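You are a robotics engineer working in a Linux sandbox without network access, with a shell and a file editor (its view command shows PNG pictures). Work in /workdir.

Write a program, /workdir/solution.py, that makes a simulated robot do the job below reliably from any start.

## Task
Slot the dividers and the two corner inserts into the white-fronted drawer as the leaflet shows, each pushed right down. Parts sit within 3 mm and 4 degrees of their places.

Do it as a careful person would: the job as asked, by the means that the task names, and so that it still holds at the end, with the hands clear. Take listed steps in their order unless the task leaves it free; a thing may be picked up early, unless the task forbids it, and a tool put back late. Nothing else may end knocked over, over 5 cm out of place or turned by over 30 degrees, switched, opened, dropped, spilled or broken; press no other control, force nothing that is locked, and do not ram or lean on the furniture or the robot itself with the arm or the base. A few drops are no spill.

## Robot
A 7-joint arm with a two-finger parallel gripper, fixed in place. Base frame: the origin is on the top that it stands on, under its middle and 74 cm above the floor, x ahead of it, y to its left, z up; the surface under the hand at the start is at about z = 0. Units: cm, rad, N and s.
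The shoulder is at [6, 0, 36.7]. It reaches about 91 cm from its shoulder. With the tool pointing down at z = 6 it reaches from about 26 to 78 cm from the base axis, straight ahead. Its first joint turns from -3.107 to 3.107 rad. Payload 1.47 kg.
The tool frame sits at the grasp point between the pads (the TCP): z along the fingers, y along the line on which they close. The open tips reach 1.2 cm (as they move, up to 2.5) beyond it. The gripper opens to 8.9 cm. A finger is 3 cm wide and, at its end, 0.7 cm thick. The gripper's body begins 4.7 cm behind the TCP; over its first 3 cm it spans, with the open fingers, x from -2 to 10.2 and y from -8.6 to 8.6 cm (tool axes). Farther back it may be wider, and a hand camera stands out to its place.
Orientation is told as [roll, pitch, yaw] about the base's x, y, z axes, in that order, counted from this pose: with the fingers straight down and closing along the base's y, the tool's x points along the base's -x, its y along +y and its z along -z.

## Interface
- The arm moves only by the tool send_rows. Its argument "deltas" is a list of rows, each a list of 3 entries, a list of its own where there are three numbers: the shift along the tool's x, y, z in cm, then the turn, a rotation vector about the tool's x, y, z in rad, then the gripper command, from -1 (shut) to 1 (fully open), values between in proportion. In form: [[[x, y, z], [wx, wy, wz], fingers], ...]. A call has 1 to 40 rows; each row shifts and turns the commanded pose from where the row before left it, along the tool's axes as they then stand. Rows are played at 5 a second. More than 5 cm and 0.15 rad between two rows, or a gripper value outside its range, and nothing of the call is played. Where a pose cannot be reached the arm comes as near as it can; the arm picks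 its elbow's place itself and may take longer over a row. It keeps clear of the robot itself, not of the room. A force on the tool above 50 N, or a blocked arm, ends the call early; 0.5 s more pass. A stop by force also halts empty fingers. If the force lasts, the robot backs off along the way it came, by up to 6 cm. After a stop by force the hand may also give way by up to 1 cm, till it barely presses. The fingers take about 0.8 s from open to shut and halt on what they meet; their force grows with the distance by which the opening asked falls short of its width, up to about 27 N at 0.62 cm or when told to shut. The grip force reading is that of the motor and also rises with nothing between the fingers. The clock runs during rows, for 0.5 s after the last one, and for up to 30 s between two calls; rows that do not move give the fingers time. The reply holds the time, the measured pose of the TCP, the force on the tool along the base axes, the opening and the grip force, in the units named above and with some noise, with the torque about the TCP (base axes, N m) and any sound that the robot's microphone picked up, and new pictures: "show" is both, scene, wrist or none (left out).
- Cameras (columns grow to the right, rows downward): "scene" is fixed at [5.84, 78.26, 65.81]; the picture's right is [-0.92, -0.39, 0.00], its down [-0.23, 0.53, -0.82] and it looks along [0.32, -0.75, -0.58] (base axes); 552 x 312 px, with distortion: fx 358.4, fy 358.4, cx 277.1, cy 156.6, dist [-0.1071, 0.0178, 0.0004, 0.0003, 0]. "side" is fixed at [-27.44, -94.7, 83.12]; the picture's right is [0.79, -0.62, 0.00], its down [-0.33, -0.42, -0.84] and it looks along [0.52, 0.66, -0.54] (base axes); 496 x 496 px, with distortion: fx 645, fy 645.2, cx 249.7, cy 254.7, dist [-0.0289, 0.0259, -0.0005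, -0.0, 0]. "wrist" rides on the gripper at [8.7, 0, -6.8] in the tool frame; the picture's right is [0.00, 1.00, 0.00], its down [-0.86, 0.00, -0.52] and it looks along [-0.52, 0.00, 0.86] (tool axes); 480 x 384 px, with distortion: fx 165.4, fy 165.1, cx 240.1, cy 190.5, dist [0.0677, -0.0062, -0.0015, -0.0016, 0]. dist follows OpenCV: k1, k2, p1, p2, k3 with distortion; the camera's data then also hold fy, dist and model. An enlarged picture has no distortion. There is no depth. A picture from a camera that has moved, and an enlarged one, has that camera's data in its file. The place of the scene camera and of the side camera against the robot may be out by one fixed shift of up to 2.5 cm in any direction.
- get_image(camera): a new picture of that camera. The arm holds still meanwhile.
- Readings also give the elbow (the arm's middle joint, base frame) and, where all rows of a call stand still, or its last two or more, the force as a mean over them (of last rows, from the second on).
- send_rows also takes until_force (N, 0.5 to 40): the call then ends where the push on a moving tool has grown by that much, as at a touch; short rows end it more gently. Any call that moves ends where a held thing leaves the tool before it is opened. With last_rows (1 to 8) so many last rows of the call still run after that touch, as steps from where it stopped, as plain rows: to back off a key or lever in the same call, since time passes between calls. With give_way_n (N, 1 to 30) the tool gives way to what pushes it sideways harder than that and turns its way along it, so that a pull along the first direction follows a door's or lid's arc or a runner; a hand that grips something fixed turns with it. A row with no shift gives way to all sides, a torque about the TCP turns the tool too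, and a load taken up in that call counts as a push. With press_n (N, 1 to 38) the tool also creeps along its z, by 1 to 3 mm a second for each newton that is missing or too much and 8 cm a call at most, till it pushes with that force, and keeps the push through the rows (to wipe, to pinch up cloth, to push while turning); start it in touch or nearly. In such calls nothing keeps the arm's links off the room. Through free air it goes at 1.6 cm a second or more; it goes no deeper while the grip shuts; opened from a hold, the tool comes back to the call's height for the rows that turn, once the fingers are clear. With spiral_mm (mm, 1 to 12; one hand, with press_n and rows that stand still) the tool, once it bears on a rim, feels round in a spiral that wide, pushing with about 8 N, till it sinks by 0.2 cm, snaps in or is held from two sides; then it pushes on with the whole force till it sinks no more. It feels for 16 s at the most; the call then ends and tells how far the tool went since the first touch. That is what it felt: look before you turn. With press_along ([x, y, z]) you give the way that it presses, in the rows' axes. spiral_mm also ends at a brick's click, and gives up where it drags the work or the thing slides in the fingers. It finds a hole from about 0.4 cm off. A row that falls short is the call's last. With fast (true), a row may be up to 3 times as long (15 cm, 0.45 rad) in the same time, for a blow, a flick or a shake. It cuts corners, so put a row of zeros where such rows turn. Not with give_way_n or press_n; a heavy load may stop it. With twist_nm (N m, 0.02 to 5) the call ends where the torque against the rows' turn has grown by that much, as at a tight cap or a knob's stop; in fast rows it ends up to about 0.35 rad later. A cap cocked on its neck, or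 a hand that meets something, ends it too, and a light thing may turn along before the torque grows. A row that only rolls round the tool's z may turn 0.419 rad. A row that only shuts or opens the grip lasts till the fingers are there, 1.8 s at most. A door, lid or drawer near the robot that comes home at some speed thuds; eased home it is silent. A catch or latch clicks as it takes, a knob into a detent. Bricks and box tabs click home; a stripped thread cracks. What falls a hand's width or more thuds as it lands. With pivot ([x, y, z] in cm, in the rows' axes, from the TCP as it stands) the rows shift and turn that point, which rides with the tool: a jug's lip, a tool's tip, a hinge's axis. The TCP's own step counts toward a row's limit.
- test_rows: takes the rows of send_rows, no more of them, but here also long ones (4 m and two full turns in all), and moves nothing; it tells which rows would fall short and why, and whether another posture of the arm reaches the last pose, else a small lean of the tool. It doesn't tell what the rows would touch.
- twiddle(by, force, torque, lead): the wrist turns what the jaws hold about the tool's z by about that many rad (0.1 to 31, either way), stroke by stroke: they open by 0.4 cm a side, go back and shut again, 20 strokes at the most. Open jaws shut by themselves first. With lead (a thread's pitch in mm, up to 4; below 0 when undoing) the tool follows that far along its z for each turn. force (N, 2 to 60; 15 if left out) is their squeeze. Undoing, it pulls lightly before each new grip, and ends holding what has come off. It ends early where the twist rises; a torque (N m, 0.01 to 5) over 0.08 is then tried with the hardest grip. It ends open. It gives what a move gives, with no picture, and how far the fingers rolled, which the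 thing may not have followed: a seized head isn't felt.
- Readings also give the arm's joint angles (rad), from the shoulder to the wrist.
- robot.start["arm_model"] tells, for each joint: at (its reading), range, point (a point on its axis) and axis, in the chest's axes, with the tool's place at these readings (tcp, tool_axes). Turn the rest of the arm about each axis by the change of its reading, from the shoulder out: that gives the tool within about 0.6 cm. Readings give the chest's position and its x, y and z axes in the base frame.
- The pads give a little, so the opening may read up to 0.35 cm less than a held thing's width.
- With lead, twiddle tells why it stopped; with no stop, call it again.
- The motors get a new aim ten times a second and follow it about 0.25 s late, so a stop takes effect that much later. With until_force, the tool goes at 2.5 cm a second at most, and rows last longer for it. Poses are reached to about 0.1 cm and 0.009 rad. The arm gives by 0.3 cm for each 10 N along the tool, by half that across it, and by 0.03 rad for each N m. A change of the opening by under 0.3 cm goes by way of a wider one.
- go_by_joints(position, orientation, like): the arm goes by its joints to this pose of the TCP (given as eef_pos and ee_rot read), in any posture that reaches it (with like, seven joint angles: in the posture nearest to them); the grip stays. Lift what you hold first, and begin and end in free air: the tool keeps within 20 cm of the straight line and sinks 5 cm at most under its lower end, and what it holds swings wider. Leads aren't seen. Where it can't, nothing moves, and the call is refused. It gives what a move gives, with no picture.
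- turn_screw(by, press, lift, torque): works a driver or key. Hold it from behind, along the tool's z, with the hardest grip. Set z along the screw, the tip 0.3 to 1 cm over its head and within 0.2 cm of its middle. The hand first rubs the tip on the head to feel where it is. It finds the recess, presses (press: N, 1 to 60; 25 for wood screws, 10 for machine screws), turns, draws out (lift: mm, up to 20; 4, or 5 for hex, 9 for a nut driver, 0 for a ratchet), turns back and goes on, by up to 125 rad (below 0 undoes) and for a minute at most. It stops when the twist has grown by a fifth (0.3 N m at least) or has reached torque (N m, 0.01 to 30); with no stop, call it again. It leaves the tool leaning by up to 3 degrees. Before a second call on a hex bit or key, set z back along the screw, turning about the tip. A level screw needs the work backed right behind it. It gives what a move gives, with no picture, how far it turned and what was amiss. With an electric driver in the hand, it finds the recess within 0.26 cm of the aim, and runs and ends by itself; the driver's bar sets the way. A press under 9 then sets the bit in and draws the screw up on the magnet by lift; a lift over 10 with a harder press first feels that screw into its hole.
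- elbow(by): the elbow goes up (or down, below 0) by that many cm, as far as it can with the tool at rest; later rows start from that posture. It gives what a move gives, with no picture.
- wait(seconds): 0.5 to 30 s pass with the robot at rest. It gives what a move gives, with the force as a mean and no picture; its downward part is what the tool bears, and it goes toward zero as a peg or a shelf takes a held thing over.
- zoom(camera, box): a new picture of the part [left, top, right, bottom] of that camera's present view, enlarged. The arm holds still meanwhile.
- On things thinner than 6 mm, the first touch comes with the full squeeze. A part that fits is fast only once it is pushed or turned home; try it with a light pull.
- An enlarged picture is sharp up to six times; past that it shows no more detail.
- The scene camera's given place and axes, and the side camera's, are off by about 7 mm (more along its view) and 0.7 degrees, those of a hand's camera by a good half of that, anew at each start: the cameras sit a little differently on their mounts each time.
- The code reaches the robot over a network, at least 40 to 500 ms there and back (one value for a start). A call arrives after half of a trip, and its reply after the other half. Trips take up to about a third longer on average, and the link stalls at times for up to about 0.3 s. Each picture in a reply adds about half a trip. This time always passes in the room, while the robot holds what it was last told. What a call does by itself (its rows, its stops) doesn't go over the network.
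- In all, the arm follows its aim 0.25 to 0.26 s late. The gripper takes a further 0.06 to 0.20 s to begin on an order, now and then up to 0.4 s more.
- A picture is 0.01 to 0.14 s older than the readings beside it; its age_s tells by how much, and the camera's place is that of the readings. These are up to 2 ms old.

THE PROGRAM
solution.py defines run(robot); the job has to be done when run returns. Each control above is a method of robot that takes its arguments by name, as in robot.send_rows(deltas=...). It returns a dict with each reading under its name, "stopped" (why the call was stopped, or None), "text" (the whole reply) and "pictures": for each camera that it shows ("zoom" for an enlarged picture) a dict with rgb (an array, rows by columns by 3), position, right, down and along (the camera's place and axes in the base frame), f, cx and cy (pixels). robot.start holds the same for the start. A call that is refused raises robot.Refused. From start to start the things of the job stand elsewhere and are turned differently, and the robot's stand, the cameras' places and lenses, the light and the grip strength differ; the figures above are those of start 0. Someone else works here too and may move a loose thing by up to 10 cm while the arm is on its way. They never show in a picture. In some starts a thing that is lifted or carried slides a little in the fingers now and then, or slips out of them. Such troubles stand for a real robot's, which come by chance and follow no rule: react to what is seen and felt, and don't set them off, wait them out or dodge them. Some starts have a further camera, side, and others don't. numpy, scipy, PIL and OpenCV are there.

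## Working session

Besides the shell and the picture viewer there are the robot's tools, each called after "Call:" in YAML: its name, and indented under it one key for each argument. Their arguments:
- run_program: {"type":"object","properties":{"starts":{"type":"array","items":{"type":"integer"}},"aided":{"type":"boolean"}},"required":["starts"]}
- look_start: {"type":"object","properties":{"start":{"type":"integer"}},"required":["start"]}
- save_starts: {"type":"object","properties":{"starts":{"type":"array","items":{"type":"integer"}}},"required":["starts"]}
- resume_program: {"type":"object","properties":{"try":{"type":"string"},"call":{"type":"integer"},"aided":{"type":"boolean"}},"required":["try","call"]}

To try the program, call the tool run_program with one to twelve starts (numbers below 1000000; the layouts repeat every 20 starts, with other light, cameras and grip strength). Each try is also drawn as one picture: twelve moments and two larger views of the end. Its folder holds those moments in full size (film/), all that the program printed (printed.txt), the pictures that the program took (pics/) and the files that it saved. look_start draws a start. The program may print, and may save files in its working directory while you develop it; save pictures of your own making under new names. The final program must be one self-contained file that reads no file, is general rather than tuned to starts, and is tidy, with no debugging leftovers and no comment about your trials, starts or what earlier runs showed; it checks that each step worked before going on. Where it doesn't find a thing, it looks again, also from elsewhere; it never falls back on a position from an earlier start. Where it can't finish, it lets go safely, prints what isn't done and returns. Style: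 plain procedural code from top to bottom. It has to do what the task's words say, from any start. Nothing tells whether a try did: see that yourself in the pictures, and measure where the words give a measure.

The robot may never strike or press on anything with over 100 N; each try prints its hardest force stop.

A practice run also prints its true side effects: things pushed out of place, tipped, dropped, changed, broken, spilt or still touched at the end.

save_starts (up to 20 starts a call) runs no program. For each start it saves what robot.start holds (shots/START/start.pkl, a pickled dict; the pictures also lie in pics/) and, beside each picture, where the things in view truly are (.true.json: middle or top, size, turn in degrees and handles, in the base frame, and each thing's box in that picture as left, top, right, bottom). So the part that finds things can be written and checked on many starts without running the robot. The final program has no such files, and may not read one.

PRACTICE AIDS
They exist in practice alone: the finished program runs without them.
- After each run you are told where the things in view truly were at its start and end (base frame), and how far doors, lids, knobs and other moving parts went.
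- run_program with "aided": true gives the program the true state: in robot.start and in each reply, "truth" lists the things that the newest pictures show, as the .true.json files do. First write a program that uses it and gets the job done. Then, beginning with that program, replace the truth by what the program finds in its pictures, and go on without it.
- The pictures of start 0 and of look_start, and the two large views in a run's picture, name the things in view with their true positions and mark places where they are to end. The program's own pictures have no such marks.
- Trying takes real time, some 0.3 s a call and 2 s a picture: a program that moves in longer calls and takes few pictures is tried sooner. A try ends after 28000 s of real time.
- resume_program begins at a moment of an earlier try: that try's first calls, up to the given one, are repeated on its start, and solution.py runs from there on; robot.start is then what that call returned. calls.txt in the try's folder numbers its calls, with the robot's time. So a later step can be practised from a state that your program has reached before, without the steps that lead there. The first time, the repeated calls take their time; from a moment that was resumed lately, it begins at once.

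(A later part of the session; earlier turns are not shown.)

```bash
cd /workdir && cat src/g_job.py
```

```text
# ---------------------------------------------------------------- taking and placing

def holding(job, grasp):
    return 0.8 * grasp["width"] - 0.25 < job["reply"]["opening"] < grasp["width"] + 0.35


def pick_up(job, part, option, views):
    """Take a part and carry it to over its new place. Tells whether the hand is there with it."""
    path = travel(job, hover_over(part["pose"] @ option["tool"]), OPEN if part["shape"]["cup"] else option["opening"],
                  option["plans"])
    note("  hover", round(option["cost"], 2), job["reply"]["time"], "slant", np.degrees(PI - tilt_of(job["aim"])).round(),
         "grasp", option["tool"][:3, 3], option["width"], option["opening"], "to", option["end"][:3, 3])
    if part["settled"] and not confirm(job, views + [picture(job)], part):
        return False
    tool, part["settled"] = part["pose"] @ option["tool"], False
    part["misses"].append(tool)
    job["grip"] = grip_for(option["opening"])
    if not move(job, [backed(tool, 4.5)], 2, rest=1):
        return False
    feel(job, tool, 4, 0.5)
    miss = (inv(tool) @ tool_of(job["reply"]))[:3, 3]
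    if np.linalg.norm(miss) > 0.6:
        note("  BLOCKED", miss)
        move(job, [backed(tool, 4.5)], 2, rest=0)
        return False
    option["held"] = pose(-miss * [1, 0, 1]) @ option["held"]
    set_grip(job, 0)
    if job["reply"]["opening"] > 0.25:
        feel(job, raised(job["aim"], 1.5), 15, 0.5)
    if not holding(job, option):
        note("  EMPTY", job["reply"]["opening"])
        release(job, option["opening"])
        return False
    part["misses"].clear()
    return haul(job, part, option, [raised(job["aim"], path[1][2, 3] - job["aim"][2, 3]), *path[1:-1]])


def haul(job, part, grasp, path):
    """Carry the held part along a path. Where the arm can't, take it back. Tells whether it got there."""
    start, ahead = job["aim"], path
    for _ in range(2):
        arrived = move(job, ahead, rest=3)
        if arrived or job["reply"]["stopped"] or not holding(job, grasp):
            break
        job["reply"] = job["robot"].elbow(by=10)
        ahead = ahead[np.argmin([np.abs(goal - job["aim"]).sum() for goal in ahead]):]
    unfold(job)
    part["pose"] = job["aim"] @ grasp["held"]
    if not holding(job, grasp):
        note("  LOST", job["reply"]["opening"], job["reply"]["eef_pos"], job["reply"]["time"])
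        return False
    if not arrived:
        note("  SHORT")
        move(job, path[np.argmin([np.abs(goal - job["aim"]).sum() for goal in path])::-1])
        set_down(job, part, grasp, raised(start, -1.5) @ grasp["held"])
    return arrived


def release(job, opening):
    set_grip(job, opening)
    move(job, [backed(job["aim"], 4.5)], 2, rest=0)


def set_down(job, part, grasp, end):
    """Lower the held part till it rests at about the pose end, and let it go."""
    goal = end @ inv(grasp["held"])
    if creep(job, raised(goal, 1.8), 5):
        feel(job, raised(goal, -1.5), 5, 0.3)
    note("  set down", round(height_over(job, goal), 2), job["reply"]["opening"])
    release(job, grasp["opening"])
    part["pose"] = end


def put_aside(job, part, grasp):
    """Stand the held part on the board again."""
    move(job, [raised(job["aim"], 2)])
    start, bodies = job["aim"] @ grasp["held"], obstacles(job, part)
    ends = [end for end in upright_places(job, part) if can_set_down(part["shape"], grasp, end, bodies)]
    if not ends:
        raise Stuck(f"there is no room to put the {part['kind']} part down")
    angles = np.array([job["reply"]["joint angles"]])
    end, path = min(((end, plan) for end in ends for plan in carry_plans(part["shape"], grasp, start, end)),
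                    key=lambda pair: effort(job["arm"], angles, pair[1])[0] + 0.01 * len(pair[1]))
    if haul(job, part, grasp, path[1:-1]):
        set_down(job, part, grasp, end)


def shove(job, part, tool, shift, tip):
    """Move a part with the fingertips: push it from behind, or bear lightly on its top and tip it over."""
    note("  SHOVE", "tip" if tip else "push", tool[:3, 3], np.degrees(slant_of(tool)).round(), shift)
    travel(job, hover_over(tool), 0, [[tool, pose(shift) @ tool]])
    unfold(job)
    part["misses"].append(tool)
    if move(job, [backed(tool, 4.5)], 2, rest=1):
        free = feel(job, backed(tool, -0.6 if tip else 0), 2.5, 0.3)
        start = job["aim"]
        if tip and not free and abs(height_over(job, tool)) < 0.6:
            move(job, [pose(shift) @ start], 0.3, press_n=3)
        elif free and not tip:
            feel(job, pose(shift) @ start, 8, 0.5)
            move(job, [pose(-0.4 * unit(shift)) @ job["aim"]], rest=0)
        part["pose"] = pose((job["aim"] - start)[:3, 3]) @ part["pose"]
        note("  shoved", (job["aim"] - start)[:3, 3], job["reply"]["force"])
    move(job, [backed(job["aim"], 4.5)], 2, rest=0)
    part["settled"] = False


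def aim_at_seat(job, part, option):
    """With the part held over the drawer, see where both now are. Gives the tool's pose for the part right down."""
    shape, seat = part["shape"], inv(job["drawer"]) @ option["end"]
    for _ in range(3):
        view = picture(job)
        T, part["pose"] = view["tool"] @ option["held"], None
        if not check_drawer(job, view, (T, shape)):
            return None
        note("  in hand", terr(job, part, T))
        if shape["cup"]:
            T, share = fit_pose([view], shape, T, [0.3, 0, 0.3, 0, 0.05, 0], [], [10, 6, 3, 2])
            if share > 0.4:
                option["held"] = inv(view["tool"]) @ T
        goal = job["drawer"] @ seat @ inv(option["held"])
        if np.linalg.norm((goal - job["aim"])[:2, 3]) < 1.5:
            return goal
        move(job, [raised(goal, height_over(job, goal))], rest=3)
    return None


def lower_in(job, part, grasp, goal):
    """Feed the held part into the drawer, toward the tool's pose goal. Tells whether it went in."""
    mouth = RIM - FLOOR
    lowest = tip_reach(grasp["width"]) + 0.4 - grasp["tool"][2, 3] + CUP[2] / 2 if part["shape"]["cup"] else -0.6
    for shift in (0, 0.25, -0.25, 0.5, -0.5):
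        aim = goal @ pose(shift * X)
        creep(job, raised(aim, mouth + 0.4), 2)
        for force in (2.5, 5):
            if not holding(job, grasp) or feel(job, raised(aim, mouth - 1.8), force, 0.2):
                break
        note("  entry", shift, force, round(mouth - height_over(job, goal), 2), job["reply"]["wrist_torque"])
        if not holding(job, grasp):
            return False
        if height_over(job, goal) < mouth - 1.4:
            break
        move(job, [raised(aim, mouth + 0.8)], 1)
    else:
        return False
    for force in (4, 8):
        if feel(job, raised(goal @ pose(0.5 * shift * X), lowest), force, 0.4) or height_over(job, goal) < max(lowest, 0) + 0.2:
            break
    note("  down", force, round(height_over(job, goal), 2))
    return True


def pressing_pose(job, part, yaw):
    """The tool's pose and opening with the fingertips on a part that is right down in its seat."""
    shape = part["shape"]
    opening = 4.0 if shape["cup"] else 0.0
    place = carry(part["pose"], [HANDLES[part["kind"]][0], 0, shape["half"][2] + tip_reach(opening)])
    return hand_pose(place, yaw), opening


def press_home(job, part, yaw):
    """Push a part in its seat right down with the fingertips, and note whether it then is as low as it should be."""
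    top, opening = pressing_pose(job, part, yaw)
    set_grip(job, opening)
    move(job, [raised(top, height_over(job, top))], 1, rest=0)
    for force in (8, 8, 15):
        feel(job, raised(top, -0.6), force, 0.4)
        height = height_over(job, top)
        if height < 0.2:
            break
    move(job, [raised(job["aim"], 5)], 2.5, rest=0)
    note("  pressed", round(height, 2), job["reply"]["time"])
    part.update(fitted=-0.35 < height < 0.2, settled=False)


def insert(job, part, option):
    """Put the part that is held over the drawer into its seat, or else back on the board."""
    goal = aim_at_seat(job, part, option)
    if goal is not None and lower_in(job, part, option, goal):
        set_grip(job, option["width"] + (0.8 if part["shape"]["cup"] else 1.2))
        move(job, [raised(job["aim"], 3 if part["shape"]["cup"] else 4.5)], 2.5, rest=0)
        part["pose"] = goal @ option["held"]
        press_home(job, part, yaw_of(goal))
    elif holding(job, option):
        note("  WON'T GO")
        put_aside(job, part, option)
        if goal is None:
            move_drawer(job, overview(job, job["drawer"][1, 3])[1])


def seat_around(job, part):
    """The seat that a part is already partly in, if any."""
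    for seat in seats_of(job, part):
        gap = inv(seat) @ part["pose"]
        if np.linalg.norm(gap[:2, 3]) < 0.8 and gap[2, 3] < RIM - FLOOR - 1 and np.linalg.norm(turn_of(gap)) < 0.2:
            return seat
    return None


def press_again(job, part, seat):
    """Bring the hand from elsewhere to a part that is in its seat, and push the part right down."""
    part["pose"] = seat
    yaw = yaw_of(seat) + PI * (seat[:3, 0] @ ((job["drawer"] - seat)[:3, 3] + X) < 0)
    top, opening = pressing_pose(job, part, yaw)
    travel(job, raised(top, 7), opening, [[top]])
    unfold(job)
    press_home(job, part, yaw)


def rearrange(job, part, views):
    """Take one step toward standing up a part that can't go into the drawer as it lies.

    Gives the part to go on with: a twin takes over its seat where that makes room around it.
    """
    grasps, places = other_grasps(job, part["shape"], part["pose"]), resting_places(job, part)
    if option := plan_regrasp(job, part, part["pose"], grasps, places):
        note("  REGRASP")
        if pick_up(job, part, option, views):
            set_down(job, part, option, option["end"])
    elif twin := handier_twin(job, part):
        note("  TWIN")
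        twin["seat"], part["seat"] = part["seat"], None
        return twin
    elif option := plan_shove(job, part, grasps, places):
        shove(job, part, **option)
    else:
        note("  NO PLAN")
        part.update(settled=False, misses=[])
    return part


def fit_part(job, part):
    """Look where the part is and take the next step toward its seat, until it is right down in it."""
    pressed = False
    for _ in range(24):
        note(part["kind"], job["reply"]["time"])
        views = locate(job, part)
        seat = None if pressed else seat_around(job, part)
        pressed = seat is not None
        if pressed:
            press_again(job, part, seat)
        elif option := choose(job, part, part["pose"], insertions(job, part)):
            if pick_up(job, part, option, views):
                insert(job, part, option)
        else:
            part = rearrange(job, part, views)
        if part["fitted"]:
            return
    raise Stuck(f"the {part['kind']} part can't be brought into its place")


def next_part(job, kind):
    """Of the parts of a kind that have no seat yet, the one nearest the drawer."""
    loose = [part for part in job["parts"] if part["kind"] == kind and part["seat"] is None]
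    return min(loose, key=lambda part: np.inf if part["pose"] is None else abs((part["pose"] - job["drawer"])[1, 3]))


def inspect(job):
    """Look at the filled drawer. Feel for each part that doesn't seem right down in its seat, and fit it anew if need be."""
    views = [look(job, job["drawer"] @ hand_pose([x, y, 18], 0, 0.4)) for x, y in ((-3, 9), (3, 4), (3, -4), (-3, -9))]
    T, share = fit_pose(views, SHAPES["drawer"], job["drawer"], [0.5, 0.5, 0, 0, 0, 0.03], solids(known(job)[1:]), [6, 3, 2])
    if share > 0.4:
        move_drawer(job, T)
    for part in job["parts"]:
        seat = min(seats_of(job, part), key=lambda seat: np.abs(seat - part["pose"]).sum())
        T, share = refine(job, views, part, seat, False)
        rise = (carry(T, part["shape"]["points"]) - carry(seat, part["shape"]["points"]))[:, 2].max()
        note("  inspect", part["kind"], round(share, 2), round(rise, 2))
        if share < 0.25 or rise > 0.3:
            press_again(job, part, seat)
            if not part["fitted"]:
                fit_part(job, part)


def withdraw(job):
    """Lower what the hand may still hold till it rests, let go, and lift the hand clear."""
    if job["grip"] == -1 and job["reply"]["opening"] > 0.25:
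        feel(job, raised(job["aim"], BOARD_TOP + 2 - job["aim"][2, 3]), 4)
        release(job, job["reply"]["opening"] + 1.2)
    move(job, [at_least(free_height(job) + 8, job["aim"])])


def run(robot):
    parts = [dict(kind=kind, shape=SHAPES[kind], pose=None, home=None, seat=None, settled=False, fitted=False, misses=[])
             for kind, *_ in LEAFLET]
    job = dict(robot=robot, reply=robot.start, aim=tool_of(robot.start), grip=1.0, arm=arm_model(robot.start), parts=parts,
               mount=np.eye(4), board=pose([34, -8, BOARD_TOP]), rng=np.random.default_rng(0), shunned=[])
    try:
        survey(job)
        for kind, *seat in LEAFLET:
            part = next_part(job, kind)
            part["seat"] = seat
            fit_part(job, part)
        inspect(job)
    except (Stuck, robot.Refused) as reason:
        note("STUCK", reason)
        print(f"Stopped: {reason}. Not fitted: {', '.join(part['kind'] for part in parts if not part['fitted']) or 'none'}.")
    withdraw(job)
    note("end", verdict(job))
```

```bash
cd /workdir && cat src/d_arm.py src/e_world.py
```

```text
# ---------------------------------------------------------------- the arm's posture

def arm_model(start):
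    """The arm's geometry, with joint ranges that keep it off its stops, off itself and high over the table."""
    model = start["arm_model"]
    low, high = np.array(model["range"]).T + [[0.3], [-0.3]]
    low[1:5], high[1:5] = (-1.2, -2.2, 0.5, -2.2), (1.2, 2.2, 2.85, 2.2)
    return dict(axis=unit(np.array(model["axis"])), point=np.array(model["point"]), at=np.array(model["at"]),
                tool=frame(model["tcp"], model["tool_axes"]), low=low, high=high,
                chest=frame(start["chest position"], start["chest axes"]))


def arm_state(arm, angles):
    """The tool's poses and Jacobians (in m and rad) for a stack of joint angles."""
    T, joints = np.tile(arm["chest"], (len(angles), 1, 1)), []
    for axis, point, turns in zip(arm["axis"], arm["point"], (angles - arm["at"]).T):
        joints.append((T[:, :3, :3] @ axis, carry(T, [point])[:, 0]))
        T = T @ pose(point, np.outer(turns, axis)) @ pose(-point)
    T = T @ arm["tool"]
    return T, np.stack([np.hstack([np.cross(axis, T[:, :3, 3] - point) / 100, axis]) for axis, point in joints], -1)


def track(arm, angles, goal, rounds=3):
    """The joint angles that the arm comes to on its way to a goal, and by how much they miss it."""
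    for _ in range(rounds):
        T, J = arm_state(arm, angles)
        turn = Rotation.from_matrix(goal[:3, :3] @ np.swapaxes(T[:, :3, :3], 1, 2)).as_rotvec()
        miss = np.hstack([(goal[:3, 3] - T[:, :3, 3]) / 100, turn])
        across = np.swapaxes(J, 1, 2)
        step = (across @ np.linalg.solve(J @ across + 1e-4 * np.eye(6), miss[..., None]))[..., 0]
        angles = angles + step / np.maximum(np.abs(step).max(1, keepdims=True) / 0.3, 1)
    return angles, np.linalg.norm(miss, axis=1)


def cramp(arm, tools):
    """By how much the wrist is too near the shoulder with the tool at these poses."""
    offset = backed(tools, 22)[..., :2, 3] - arm["point"][1, :2]
    return np.maximum(25 - np.linalg.norm(offset, axis=-1), 0)


def strain(arm, angles):
    """How far postures pass the joints' ranges, or lean the upper arm far to the left."""
    beyond = np.maximum(arm["low"] - angles, angles - arm["high"]).max(-1)
    lean = np.sin(angles[..., 1]) * (np.sin(angles[..., 0]) - 0.3 * np.cos(angles[..., 0]))
    return np.maximum(np.maximum(beyond, 1.5 * (lean - 0.42)), 0)


def postures(arm, goal, rng, count):
    """Joint angles that put the tool at the goal, with the elbow leaning more or less to either side."""
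    bearing = np.arctan2(goal[1, 3], goal[0, 3] - arm["point"][0, 0])
    arm_roll, wrist_roll = rng.uniform(-2.1, 2.1, (2, count))
    seeds = [bearing, 0, 0, 2.6, 0, 0.4, 0] + rng.normal(size=(count, 7)) * [0.3, 0.3, 0, 0.2, 0, 0.6, 0]
    seeds[:, 0] -= arm_roll
    seeds[:, 1], seeds[:, 2], seeds[:, 4] = -0.3 * arm_roll * wrist_roll, arm_roll, wrist_roll
    seeds[:, 6] = (bearing - yaw_of(goal) - 0.7 * wrist_roll + PI) % (2 * PI) - PI
    angles, miss = track(arm, seeds, goal, 14)
    return angles[(miss < 0.002) & (strain(arm, angles) < 0.15)]


def effort(arm, angles, path):
    """How hard a path is from each of the postures: joints that race, come near their stops or fall short."""
    worst = np.zeros((3, len(angles)))
    for goal in path:
        before = angles
        angles, miss = track(arm, angles, goal)
        worst = np.maximum(worst, [np.abs(angles - before).max(1), 2 * strain(arm, angles), 30 * miss])
    return worst.sum(0)


def free_height(job):
    """The height at which the empty hand clears all parts. One that has gone astray may stick up a good way."""
    tops = [(15 if "drawer" in job else 0) if part["pose"] is None else carry(part["pose"], part["shape"]["points"])[:, 2].max()
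            for part in job["parts"]]
    return max(ALOFT, max(tops) + 5.5)


def at_least(height, T):
    return raised(T, max(height - T[2, 3], 0))


def hazard(job, starts, ends):
    """The cost of straight ways of the joints: their length, the hand's straying from free air, refused postures."""
    angles = np.linspace(*np.broadcast_arrays(starts, ends), 12)
    corners = [[0, -5.2, 2], [0, 5.2, 2], [0, -8.6, -5], [0, 8.6, -5], [11.8, 0, -6.2], [11.8, 0, -10.5]]
    x, y, z = carry(arm_state(job["arm"], angles.reshape(-1, 7))[0], corners).T
    stray = np.max([free_height(job) - 3.5 - z, x - 47 - 0.45 * np.minimum(z, 25), 17 - x, z - 55,
                    np.minimum(np.abs(y - job["board"][1, 3]) - 49, 20 - z)], 0)
    stray = np.maximum(stray, 0).max(0).reshape(angles.shape[:-1]).mean(0)
    shunned = sum(np.exp(-((angles[1:] - posture) ** 2).sum(-1) / 0.1).max(0) for posture in job["shunned"])
    return 0.5 * stray + shunned + 0.015 * np.abs(ends - starts).max(-1)


def plan_route(job, goal, plans):
    """Plan a way of the joints to free air at or above the goal, to arrive in a posture that suits one of the plans.

    A plan is a list of goals to go through from there. Gives the postures on
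    the way, that plan and its cost.
    """
    arm, rng, now = job["arm"], job["rng"], np.array(job["reply"]["joint angles"])
    goal = at_least(free_height(job), goal)
    lasts = postures(arm, goal, rng, 150)
    if not len(lasts):
        return [], plans[0], np.inf
    efforts = np.array([effort(arm, lasts, path_through(goal, plan, 2.0)) for plan in plans])
    best = np.argsort(efforts.min(0) + 0.01 * np.abs(lasts - now).max(1))[:25]
    lasts, efforts = lasts[best], efforts[:, best]
    y = (job["aim"][1, 3] + goal[1, 3]) / 2
    hubs = np.vstack([now] + [postures(arm, hand_pose([38, y, z], yaw), rng, 12)
                              for z in (free_height(job) + 8, 34) for yaw in (-1.2, 0, 1.2)])
    costs = hazard(job, now, hubs)[:, None] + hazard(job, hubs[:, None], lasts) + efforts.min(0)
    hub, last = np.unravel_index(costs.argmin(), costs.shape)
    route = [posture for a, b in ((now, hubs[hub]), (hubs[hub], lasts[last]))
             for posture in np.linspace(a, b, 1 + int(np.ceil(np.abs(b - a).max() / 1.0)))[1:]]
    return route, plans[efforts[:, last].argmin()], costs.min()


# ---------------------------------------------------------------- moving

def go_by_joints(job, goal, like):
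    """Go to the goal in about that posture. Tells whether the arm got there."""
    orientation = Rotation.from_matrix((goal @ pose(turn=PI * Y))[:3, :3]).as_euler("xyz")
    try:
        job["reply"] = job["robot"].go_by_joints(position=goal[:3, 3].tolist(), orientation=orientation.tolist(),
                                                 like=np.asarray(like, float).tolist())
    except job["robot"].Refused as why:
        note("     ! refused", goal[:3, 3], np.array(like), np.array(job["reply"]["joint angles"]), why)
        return False
    job["aim"] = tool_of(job["reply"]) if job["reply"]["stopped"] else goal
    return not job["reply"]["stopped"]


def between(start, goal, share):
    return pose(share * (goal - start)[:3, 3]) @ start @ pose(turn=share * turn_of(inv(start) @ goal))


def path_through(start, goals, step):
    """Poses in straight lines from start through the goals, a row apart."""
    path = [start]
    for goal in goals:
        start = path[-1]
        gap = inv(start) @ goal
        n = int(np.ceil(max(np.linalg.norm(gap[:3, 3]) / step, np.linalg.norm(turn_of(gap)) / 0.12, 0.5)))
        path += [between(start, goal, k / n) for k in range(1, n + 1)]
    return path


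def ways(start, goal):
    """Lists of goals that lead from start to the goal. Where the hand has far to turn, it may turn either way."""
    if abs(turn_of(goal @ inv(start))[2]) < 1.7:
        return [[goal]]
    middle = between(start, goal, 0.5)
    return [[middle, goal], [turned(middle, PI * Z), goal]]


def move(job, goals, step=3.5, rest=2, **options):
    """Move the tool through the goals. Tells whether it got to the last without a stop.

    job["aim"] follows the robot's commanded pose, from which the next rows count.
    """
    path = path_through(job["aim"], goals, step)
    path += path[-1:] * rest
    for first in range(0, len(path) - 1, 40):
        piece = path[first:first + 41]
        steps = [inv(a) @ b for a, b in zip(piece, piece[1:])]
        rows = [[step[:3, 3].tolist(), turn_of(step).tolist(), job["grip"]] for step in steps]
        reply = job["reply"] = job["robot"].send_rows(deltas=rows, **options)
        tool = tool_of(reply)
        if "row's line" in (reply["stopped"] or ""):
            passed = np.array(path_through(piece[0], piece[1:], 0.05))
            job["aim"] = passed[np.argmin(np.linalg.norm(passed[:, :3, 3] - tool[:3, 3], axis=1))]
            return False
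        if reply["stopped"] or "press_n" in options or any(key.startswith("out of reach") for key in reply):
            job["aim"] = tool
            return False
        job["aim"] = piece[-1]
    return True


def set_grip(job, opening):
    """Open the fingers to a width, or with 0 shut them. Gives the width that they come to."""
    job["grip"] = grip_for(opening)
    move(job, [job["aim"]], rest=3)
    return job["reply"]["opening"]


def grip_for(opening):
    return float(np.clip(opening / 4.43 - 1, -1, 1))


def feel(job, goal, force, step=0.4):
    """Move to the goal, but stop at a touch. Tells whether the way was free."""
    return move(job, [goal], step, rest=1, until_force=force)


def creep(job, goal, force):
    """Come slowly to the goal through free air, and take out what the readings show to be amiss."""
    for _ in range(3):
        if not feel(job, goal, force, 0.3):
            return False
        miss = inv(goal) @ tool_of(job["reply"])
        shift, turn = miss[:3, 3] * 0.4, turn_of(miss) * (np.abs(turn_of(miss)) > 0.0055)
        job["aim"] = goal @ pose(shift, turn)
        if np.linalg.norm(miss[:2, 3]) < 0.12 and not turn.any():
            break
    return True


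def unfold(job):
    """Where the arm is folded tight, lift the elbow, so that the forearm stays off the shoulder."""
    if job["reply"]["joint angles"][3] > 2.9:
        job["reply"] = job["robot"].elbow(by=10)


def height_over(job, T):
    """How far the tool is above the pose T."""
    return job["reply"]["eef_pos"][2] - T[2, 3]


def rise(job):
    if job["aim"][2, 3] < free_height(job) - 0.1:
        move(job, [at_least(free_height(job), job["aim"])], rest=0)


def travel(job, goal, opening, plans=([],)):
    """Take the empty hand to a goal aloft, in a posture that suits one of the plans for later. Gives that plan."""
    rise(job)
    for _ in range(5):
        route, plan, cost = plan_route(job, goal, plans)
        for posture in route:
            if not go_by_joints(job, arm_state(job["arm"], posture[None])[0][0], posture):
                job["shunned"].append(posture)
                break
        else:
            break
    job["grip"] = grip_for(opening)
    move(job, [at_least(free_height(job), goal), goal], rest=3)
    return plan


def picture(job):
    return make_view(job["robot"].get_image(camera="wrist")["pictures"]["wrist"], job["reply"], job["mount"])


def closeup(job, view, spot, radius):
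    """An enlarged picture of what the hand camera's present view shows around a spot."""
    pixel, depth = project(view, spot)
    size = np.array(view["image"].shape[1::-1])
    half = np.clip(view["f"][0] * radius / depth / size[1], 0.1, 0.4) * size
    corner = np.clip(pixel - half, 0, size - 1 - 2 * half)
    reply = job["robot"].zoom(camera="wrist", box=[int(edge) for edge in (*corner, *(corner + 2 * half))])
    return make_view(reply["pictures"]["zoom"], job["reply"], job["mount"])


def look(job, goal):
    travel(job, at_least(free_height(job), goal), OPEN)
    return picture(job)


# ---------------------------------------------------------------- what is where

class Stuck(Exception):
    """The job can't go on."""


SURVEY = [  # places, yaws, pitches and rolls of the hand in the drawer's frame
    ([-2, -40, 19], 0, 0.3, 0), ([5, -26, 18], 0, 0.45, 0), ([0, -10, 17], 0, 0.15, -0.4), ([3, 0, 18], -PI / 2, 0.5, 0),
    ([3, 0, 18], PI / 2, 0.2, 0), ([0, 10, 17], 0, 0.15, 0.4), ([5, 26, 18], 0, 0.45, 0), ([-2, 40, 19], 0, 0.3, 0)]


def known(job, but=None):
    """The drawer and the parts whose places are known, as (pose, shape)."""
    return [(job["drawer"], SHAPES["drawer"])] + [
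        (part["pose"], part["shape"]) for part in job["parts"] if part is not but and part["pose"] is not None]


def solids(things):
    return [(T, shape["boxes"]) for T, shape in things]


def block(T, shape):
    """A thing as a body to keep off, with a cup's hollow filled."""
    return T, np.array([box(-CUP / 2, CUP / 2)]) if shape["cup"] else shape["boxes"]


def racks(job):
    """The rails that the dividers stand between, as bodies."""
    rails = []
    for part in job["parts"]:
        if not part["shape"]["cup"] and part["home"] is not None:
            a, _, h = part["shape"]["half"]
            rails.append((part["home"], np.array([box([-0.8 * a, 0.4 * s, -h], [0.8 * a, 1.2 * s, 1 - h]) for s in (-1, 1)])))
    return rails


def ground(job):
    """The board and the table as a body."""
    return job["board"], np.array([box([-17.8, -44, -2], [16.2, 44, 0]), box([-60, -90, -20], [60, 90, -BOARD_TOP])])


def obstacles(job, but):
    """All that the hand must keep off, other than one part, as bodies."""
    tray = job["board"], np.array([box([-30, 45.8, -1], [30, 80, 5]), box([-30, 50, -1], [30, 80, 14])])
    leaflet = job["board"] @ pose([17.8, 0, -BOARD_TOP], 0.45 * Y), np.array([box([0, -22, 0], [8, 22, 30])])
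    stand = np.eye(4), np.array([box([-20, -18, 0], [12, 18, 11]), box([-5, -8, 0], [13, 8, 45])])
    return [block(*thing) for thing in known(job, but)] + racks(job) + [ground(job), tray, leaflet, stand]


def standing(job, shape, place, yaw):
    """The pose of a part that stands on the board at a place."""
    return pose([place[0], place[1], job["board"][2, 3] + shape["half"][2]], yaw * Z)


def seats_of(job, part):
    """The poses that a part may have in the drawer."""
    x, y, yaw = part["seat"]
    turns = [0] if part["kind"] in ("medium", "short") else [0, PI]
    return [job["drawer"] @ pose([x, y, FLOOR + part["shape"]["half"][2]], (yaw + turn) * Z) for turn in turns]


def move_drawer(job, T):
    """Note a new pose of the drawer, which takes the fitted parts along."""
    for part in job["parts"]:
        if part["fitted"]:
            part["pose"] = T @ inv(job["drawer"]) @ part["pose"]
    job["drawer"] = T


def overview(job, y):
    """Find the drawer in a picture from high above, looking from other places too if need be."""
    for shift in (0, -14, 14, -28):
        view = look(job, hand_pose([38, y + shift, 32], 0, 0.3))
        T, share = search_drawer(view, job["rng"])
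        note("overview", T[:3, 3], round(share, 2))
        if share > 0.3:
            return view, pose([T[0, 3], T[1, 3], job["board"][2, 3]], yaw_of(T) * Z)
    raise Stuck("the drawer can't be found")


def survey_views(job):
    return [look(job, job["board"] @ hand_pose(*stop)) for stop in SURVEY]


def survey(job):
    """Look the board over: find the drawer, correct the camera's mount by it, and find the parts."""
    go_by_joints(job, hand_pose([38, 0, 32], 0, 0.3), [0, -0.8, 0, 2.8, 0, 0.9, 0])
    view, job["board"] = overview(job, 0)
    views = [view] + survey_views(job)
    job["drawer"], share = fit_pose(views, SHAPES["drawer"], job["board"], [1, 1, 0.3, 0, 0, 0.05], [],
                                    [12, 8, 5, 3, 2, 1.5], [0.5, 0.5, 0.5, 0.01, 0.01, 0.01])
    if share < 0.5:
        raise Stuck("the drawer doesn't look as it should")
    job.update(board=job["drawer"], mount=inv(view["given"]) @ view["camera"], light=board_tones(views, job["drawer"]))
    note("drawer", job["drawer"][:3, 3], np.degrees(yaw_of(job["drawer"])), round(share, 2))
    for part in job["parts"]:
        T, share = refine(job, views, part, search_part(job, views, part, True)[0], True)
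        score = evidence(job, views, part, T)
        note("found", part["kind"], round(score, 2), round(share, 2), terr(job, part, T))
        if score > 0.3 and share > 0.45:
            part.update(pose=T, home=T, settled=True)


def refine(job, views, part, T, level, reaches=(6, 4, 3, 2)):
    """Fit a part to the views from the pose T, if level as standing on the board. Also gives the share of edges found."""
    slack = [0.5, 0.5, 0, 0, 0, 0.05] if level else [0.5, 0.5, 0.5, 0.2, 0.08, 0.08]
    start = standing(job, part["shape"], T[:2, 3], yaw_of(T)) if level else T
    return fit_pose(views, part["shape"], start, slack, solids(known(job, part)) + racks(job), reaches)


def evidence(job, views, part, T):
    backdrops = [backdrop(job, view, part) for view in views]
    gaps = clearance(carry(T, part["shape"]["points"]), solids(known(job, part)) + racks(job) + [ground(job)], 3.0)
    return (part_score(views, backdrops, part["shape"], T[None], 1) - unrest(gaps[None]))[0]


def confirm(job, views, part):
    """Bring the pose of a standing part up to date. Tells whether the last of the views shows it there."""
    T, share = refine(job, views, part, part["pose"], True)
    score = evidence(job, views[-1:], part, T)
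    note("  confirm", len(views), round(score, 2), round(share, 2), terr(job, part, T))
    part["settled"] = share > 0.42 and score > (0.2 if part["shape"]["cup"] else -0.35)
    if part["settled"]:
        part["pose"] = T
    return part["settled"]


def lookouts(job, spot):
    """Poses of the hand for looking at a spot from four sides."""
    middle = job["board"][1, 3]
    side = 1 if spot[1] < middle else -1
    for x, y, yaw in ((-4, 9, 0), (1, -10, 0), (-9, 3, -PI / 2), (10, -3, PI / 2)):
        y = np.clip(spot[1] + side * y, middle - 50, middle + 42)
        x = np.clip(spot[0] + x, max((30 if yaw else 35) - 0.3 * abs(y), 24), 46)
        yield hand_pose([x, y, ALOFT + 1.5], side * yaw, 0.3)


def identify(job, part, views, closeups):
    """The pose that suits a part best, whichever way it lies, with the share of its edges found and its score."""
    shape = part["shape"]

    def polish(T, level=False):
        T, share = refine(job, closeups, part, refine(job, views, part, T, level, (3, 2))[0], level, (4, 3, 2))
        return T, share, evidence(job, views + closeups, part, T)

    def best(fits):
        return max(fits, key=lambda fit: fit[1] + 2 * fit[2])

    fit = best(polish(T) for upright, count in ((True, 2), (False, 4))
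               for T in search_part(job, views, part, upright)[:count])
    turns = Rotation.create_group("O" if shape["cup"] else "D2").as_rotvec()
    fit = best([fit] + [polish(fit[0] @ pose(turn=turn)) for turn in turns])
    if tilt_of(fit[0]) < 0.2 and abs(fit[0][2, 3] - job["board"][2, 3] - shape["half"][2]) < 0.5:
        level = polish(fit[0], True)
        if level[1] > fit[1] - 0.06 and level[2] > fit[2] - 0.1:
            return level
    return fit


def check_neighbours(job, part, views):
    """Bring the loose parts around a stray one up to date, as it may have knocked them."""
    points = carry(part["pose"], part["shape"]["points"])
    for other in job["parts"]:
        if other is not part and other["settled"] and clearance(points, [block(other["pose"], other["shape"])], 6.0).min() < 5:
            T, share = refine(job, views, other, other["pose"], False)
            note("  neighbour", round(share, 2), terr(job, other, T))
            if share > 0.45 and np.linalg.norm((T - other["pose"])[:3, 3]) > 0.3:
                other.update(pose=T, settled=tilt_of(T) < 0.05)


def locate(job, part):
    """Find a part: where it stood, else around where it was last, else anywhere. Gives pictures of it."""
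    spot = (job["aim"] if part["pose"] is None else part["pose"])[:3, 3]
    if part["settled"]:
        views = [look(job, next(lookouts(job, spot)))]
        if confirm(job, views, part):
            return views
    part["pose"] = None
    for attempt in range(7):
        spot = np.array([spot[0], spot[1], min(spot[2], RIM)])
        views, closeups = [], []
        for tool in lookouts(job, spot + job["rng"].uniform(-3, 3, 3) * (attempt > 0)):
            views.append(look(job, tool))
            closeups.append(closeup(job, views[-1], spot, min(part["shape"]["half"][0] + 4, 13)))
        T, share, score = identify(job, part, views, closeups)
        note("  search", attempt, round(score, 2), round(share, 2), terr(job, part, T), job["reply"]["time"], case=(job, part, T))
        if min(share, score) > 0.3 and share + score > 1.0 - 0.06 * attempt and np.linalg.norm(T[:3, 3] - spot) < 4.5:
            part.update(pose=T, settled=tilt_of(T) < 0.001)
            check_neighbours(job, part, views + closeups)
            return views
        if score < 0.35 or attempt % 3 == 2:
            views += survey_views(job)
            T = max((search_part(job, views, part, upright)[0] for upright in (True, False)),
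                    key=lambda T: evidence(job, views, part, T))
        spot = T[:3, 3]
    raise Stuck(f"the {part['kind']} part can't be found")


def check_drawer(job, view, held):
    """Bring the drawer's pose up to date by a picture from just above it. Tells whether the picture shows it."""
    bodies, slack = solids(known(job)[1:] + [held]), [0.5, 0.5, 0, 0, 0, 0.03]
    T, share = fit_pose([view], SHAPES["drawer"], job["drawer"], slack, bodies, [6, 3, 2, 1.5])
    if share < 0.4:
        T = search_drawer(view, job["rng"])[0]
        T = pose([T[0, 3], T[1, 3], job["board"][2, 3]], yaw_of(T) * Z)
        T, share = fit_pose([view], SHAPES["drawer"], T, slack, bodies[-1:], [6, 3, 2, 1.5])
    note("  drawer", (T - job["drawer"])[:2, 3], np.degrees(yaw_of(T)).round(2), round(share, 2))
    if share > 0.4:
        move_drawer(job, T)
    return share > 0.4
```

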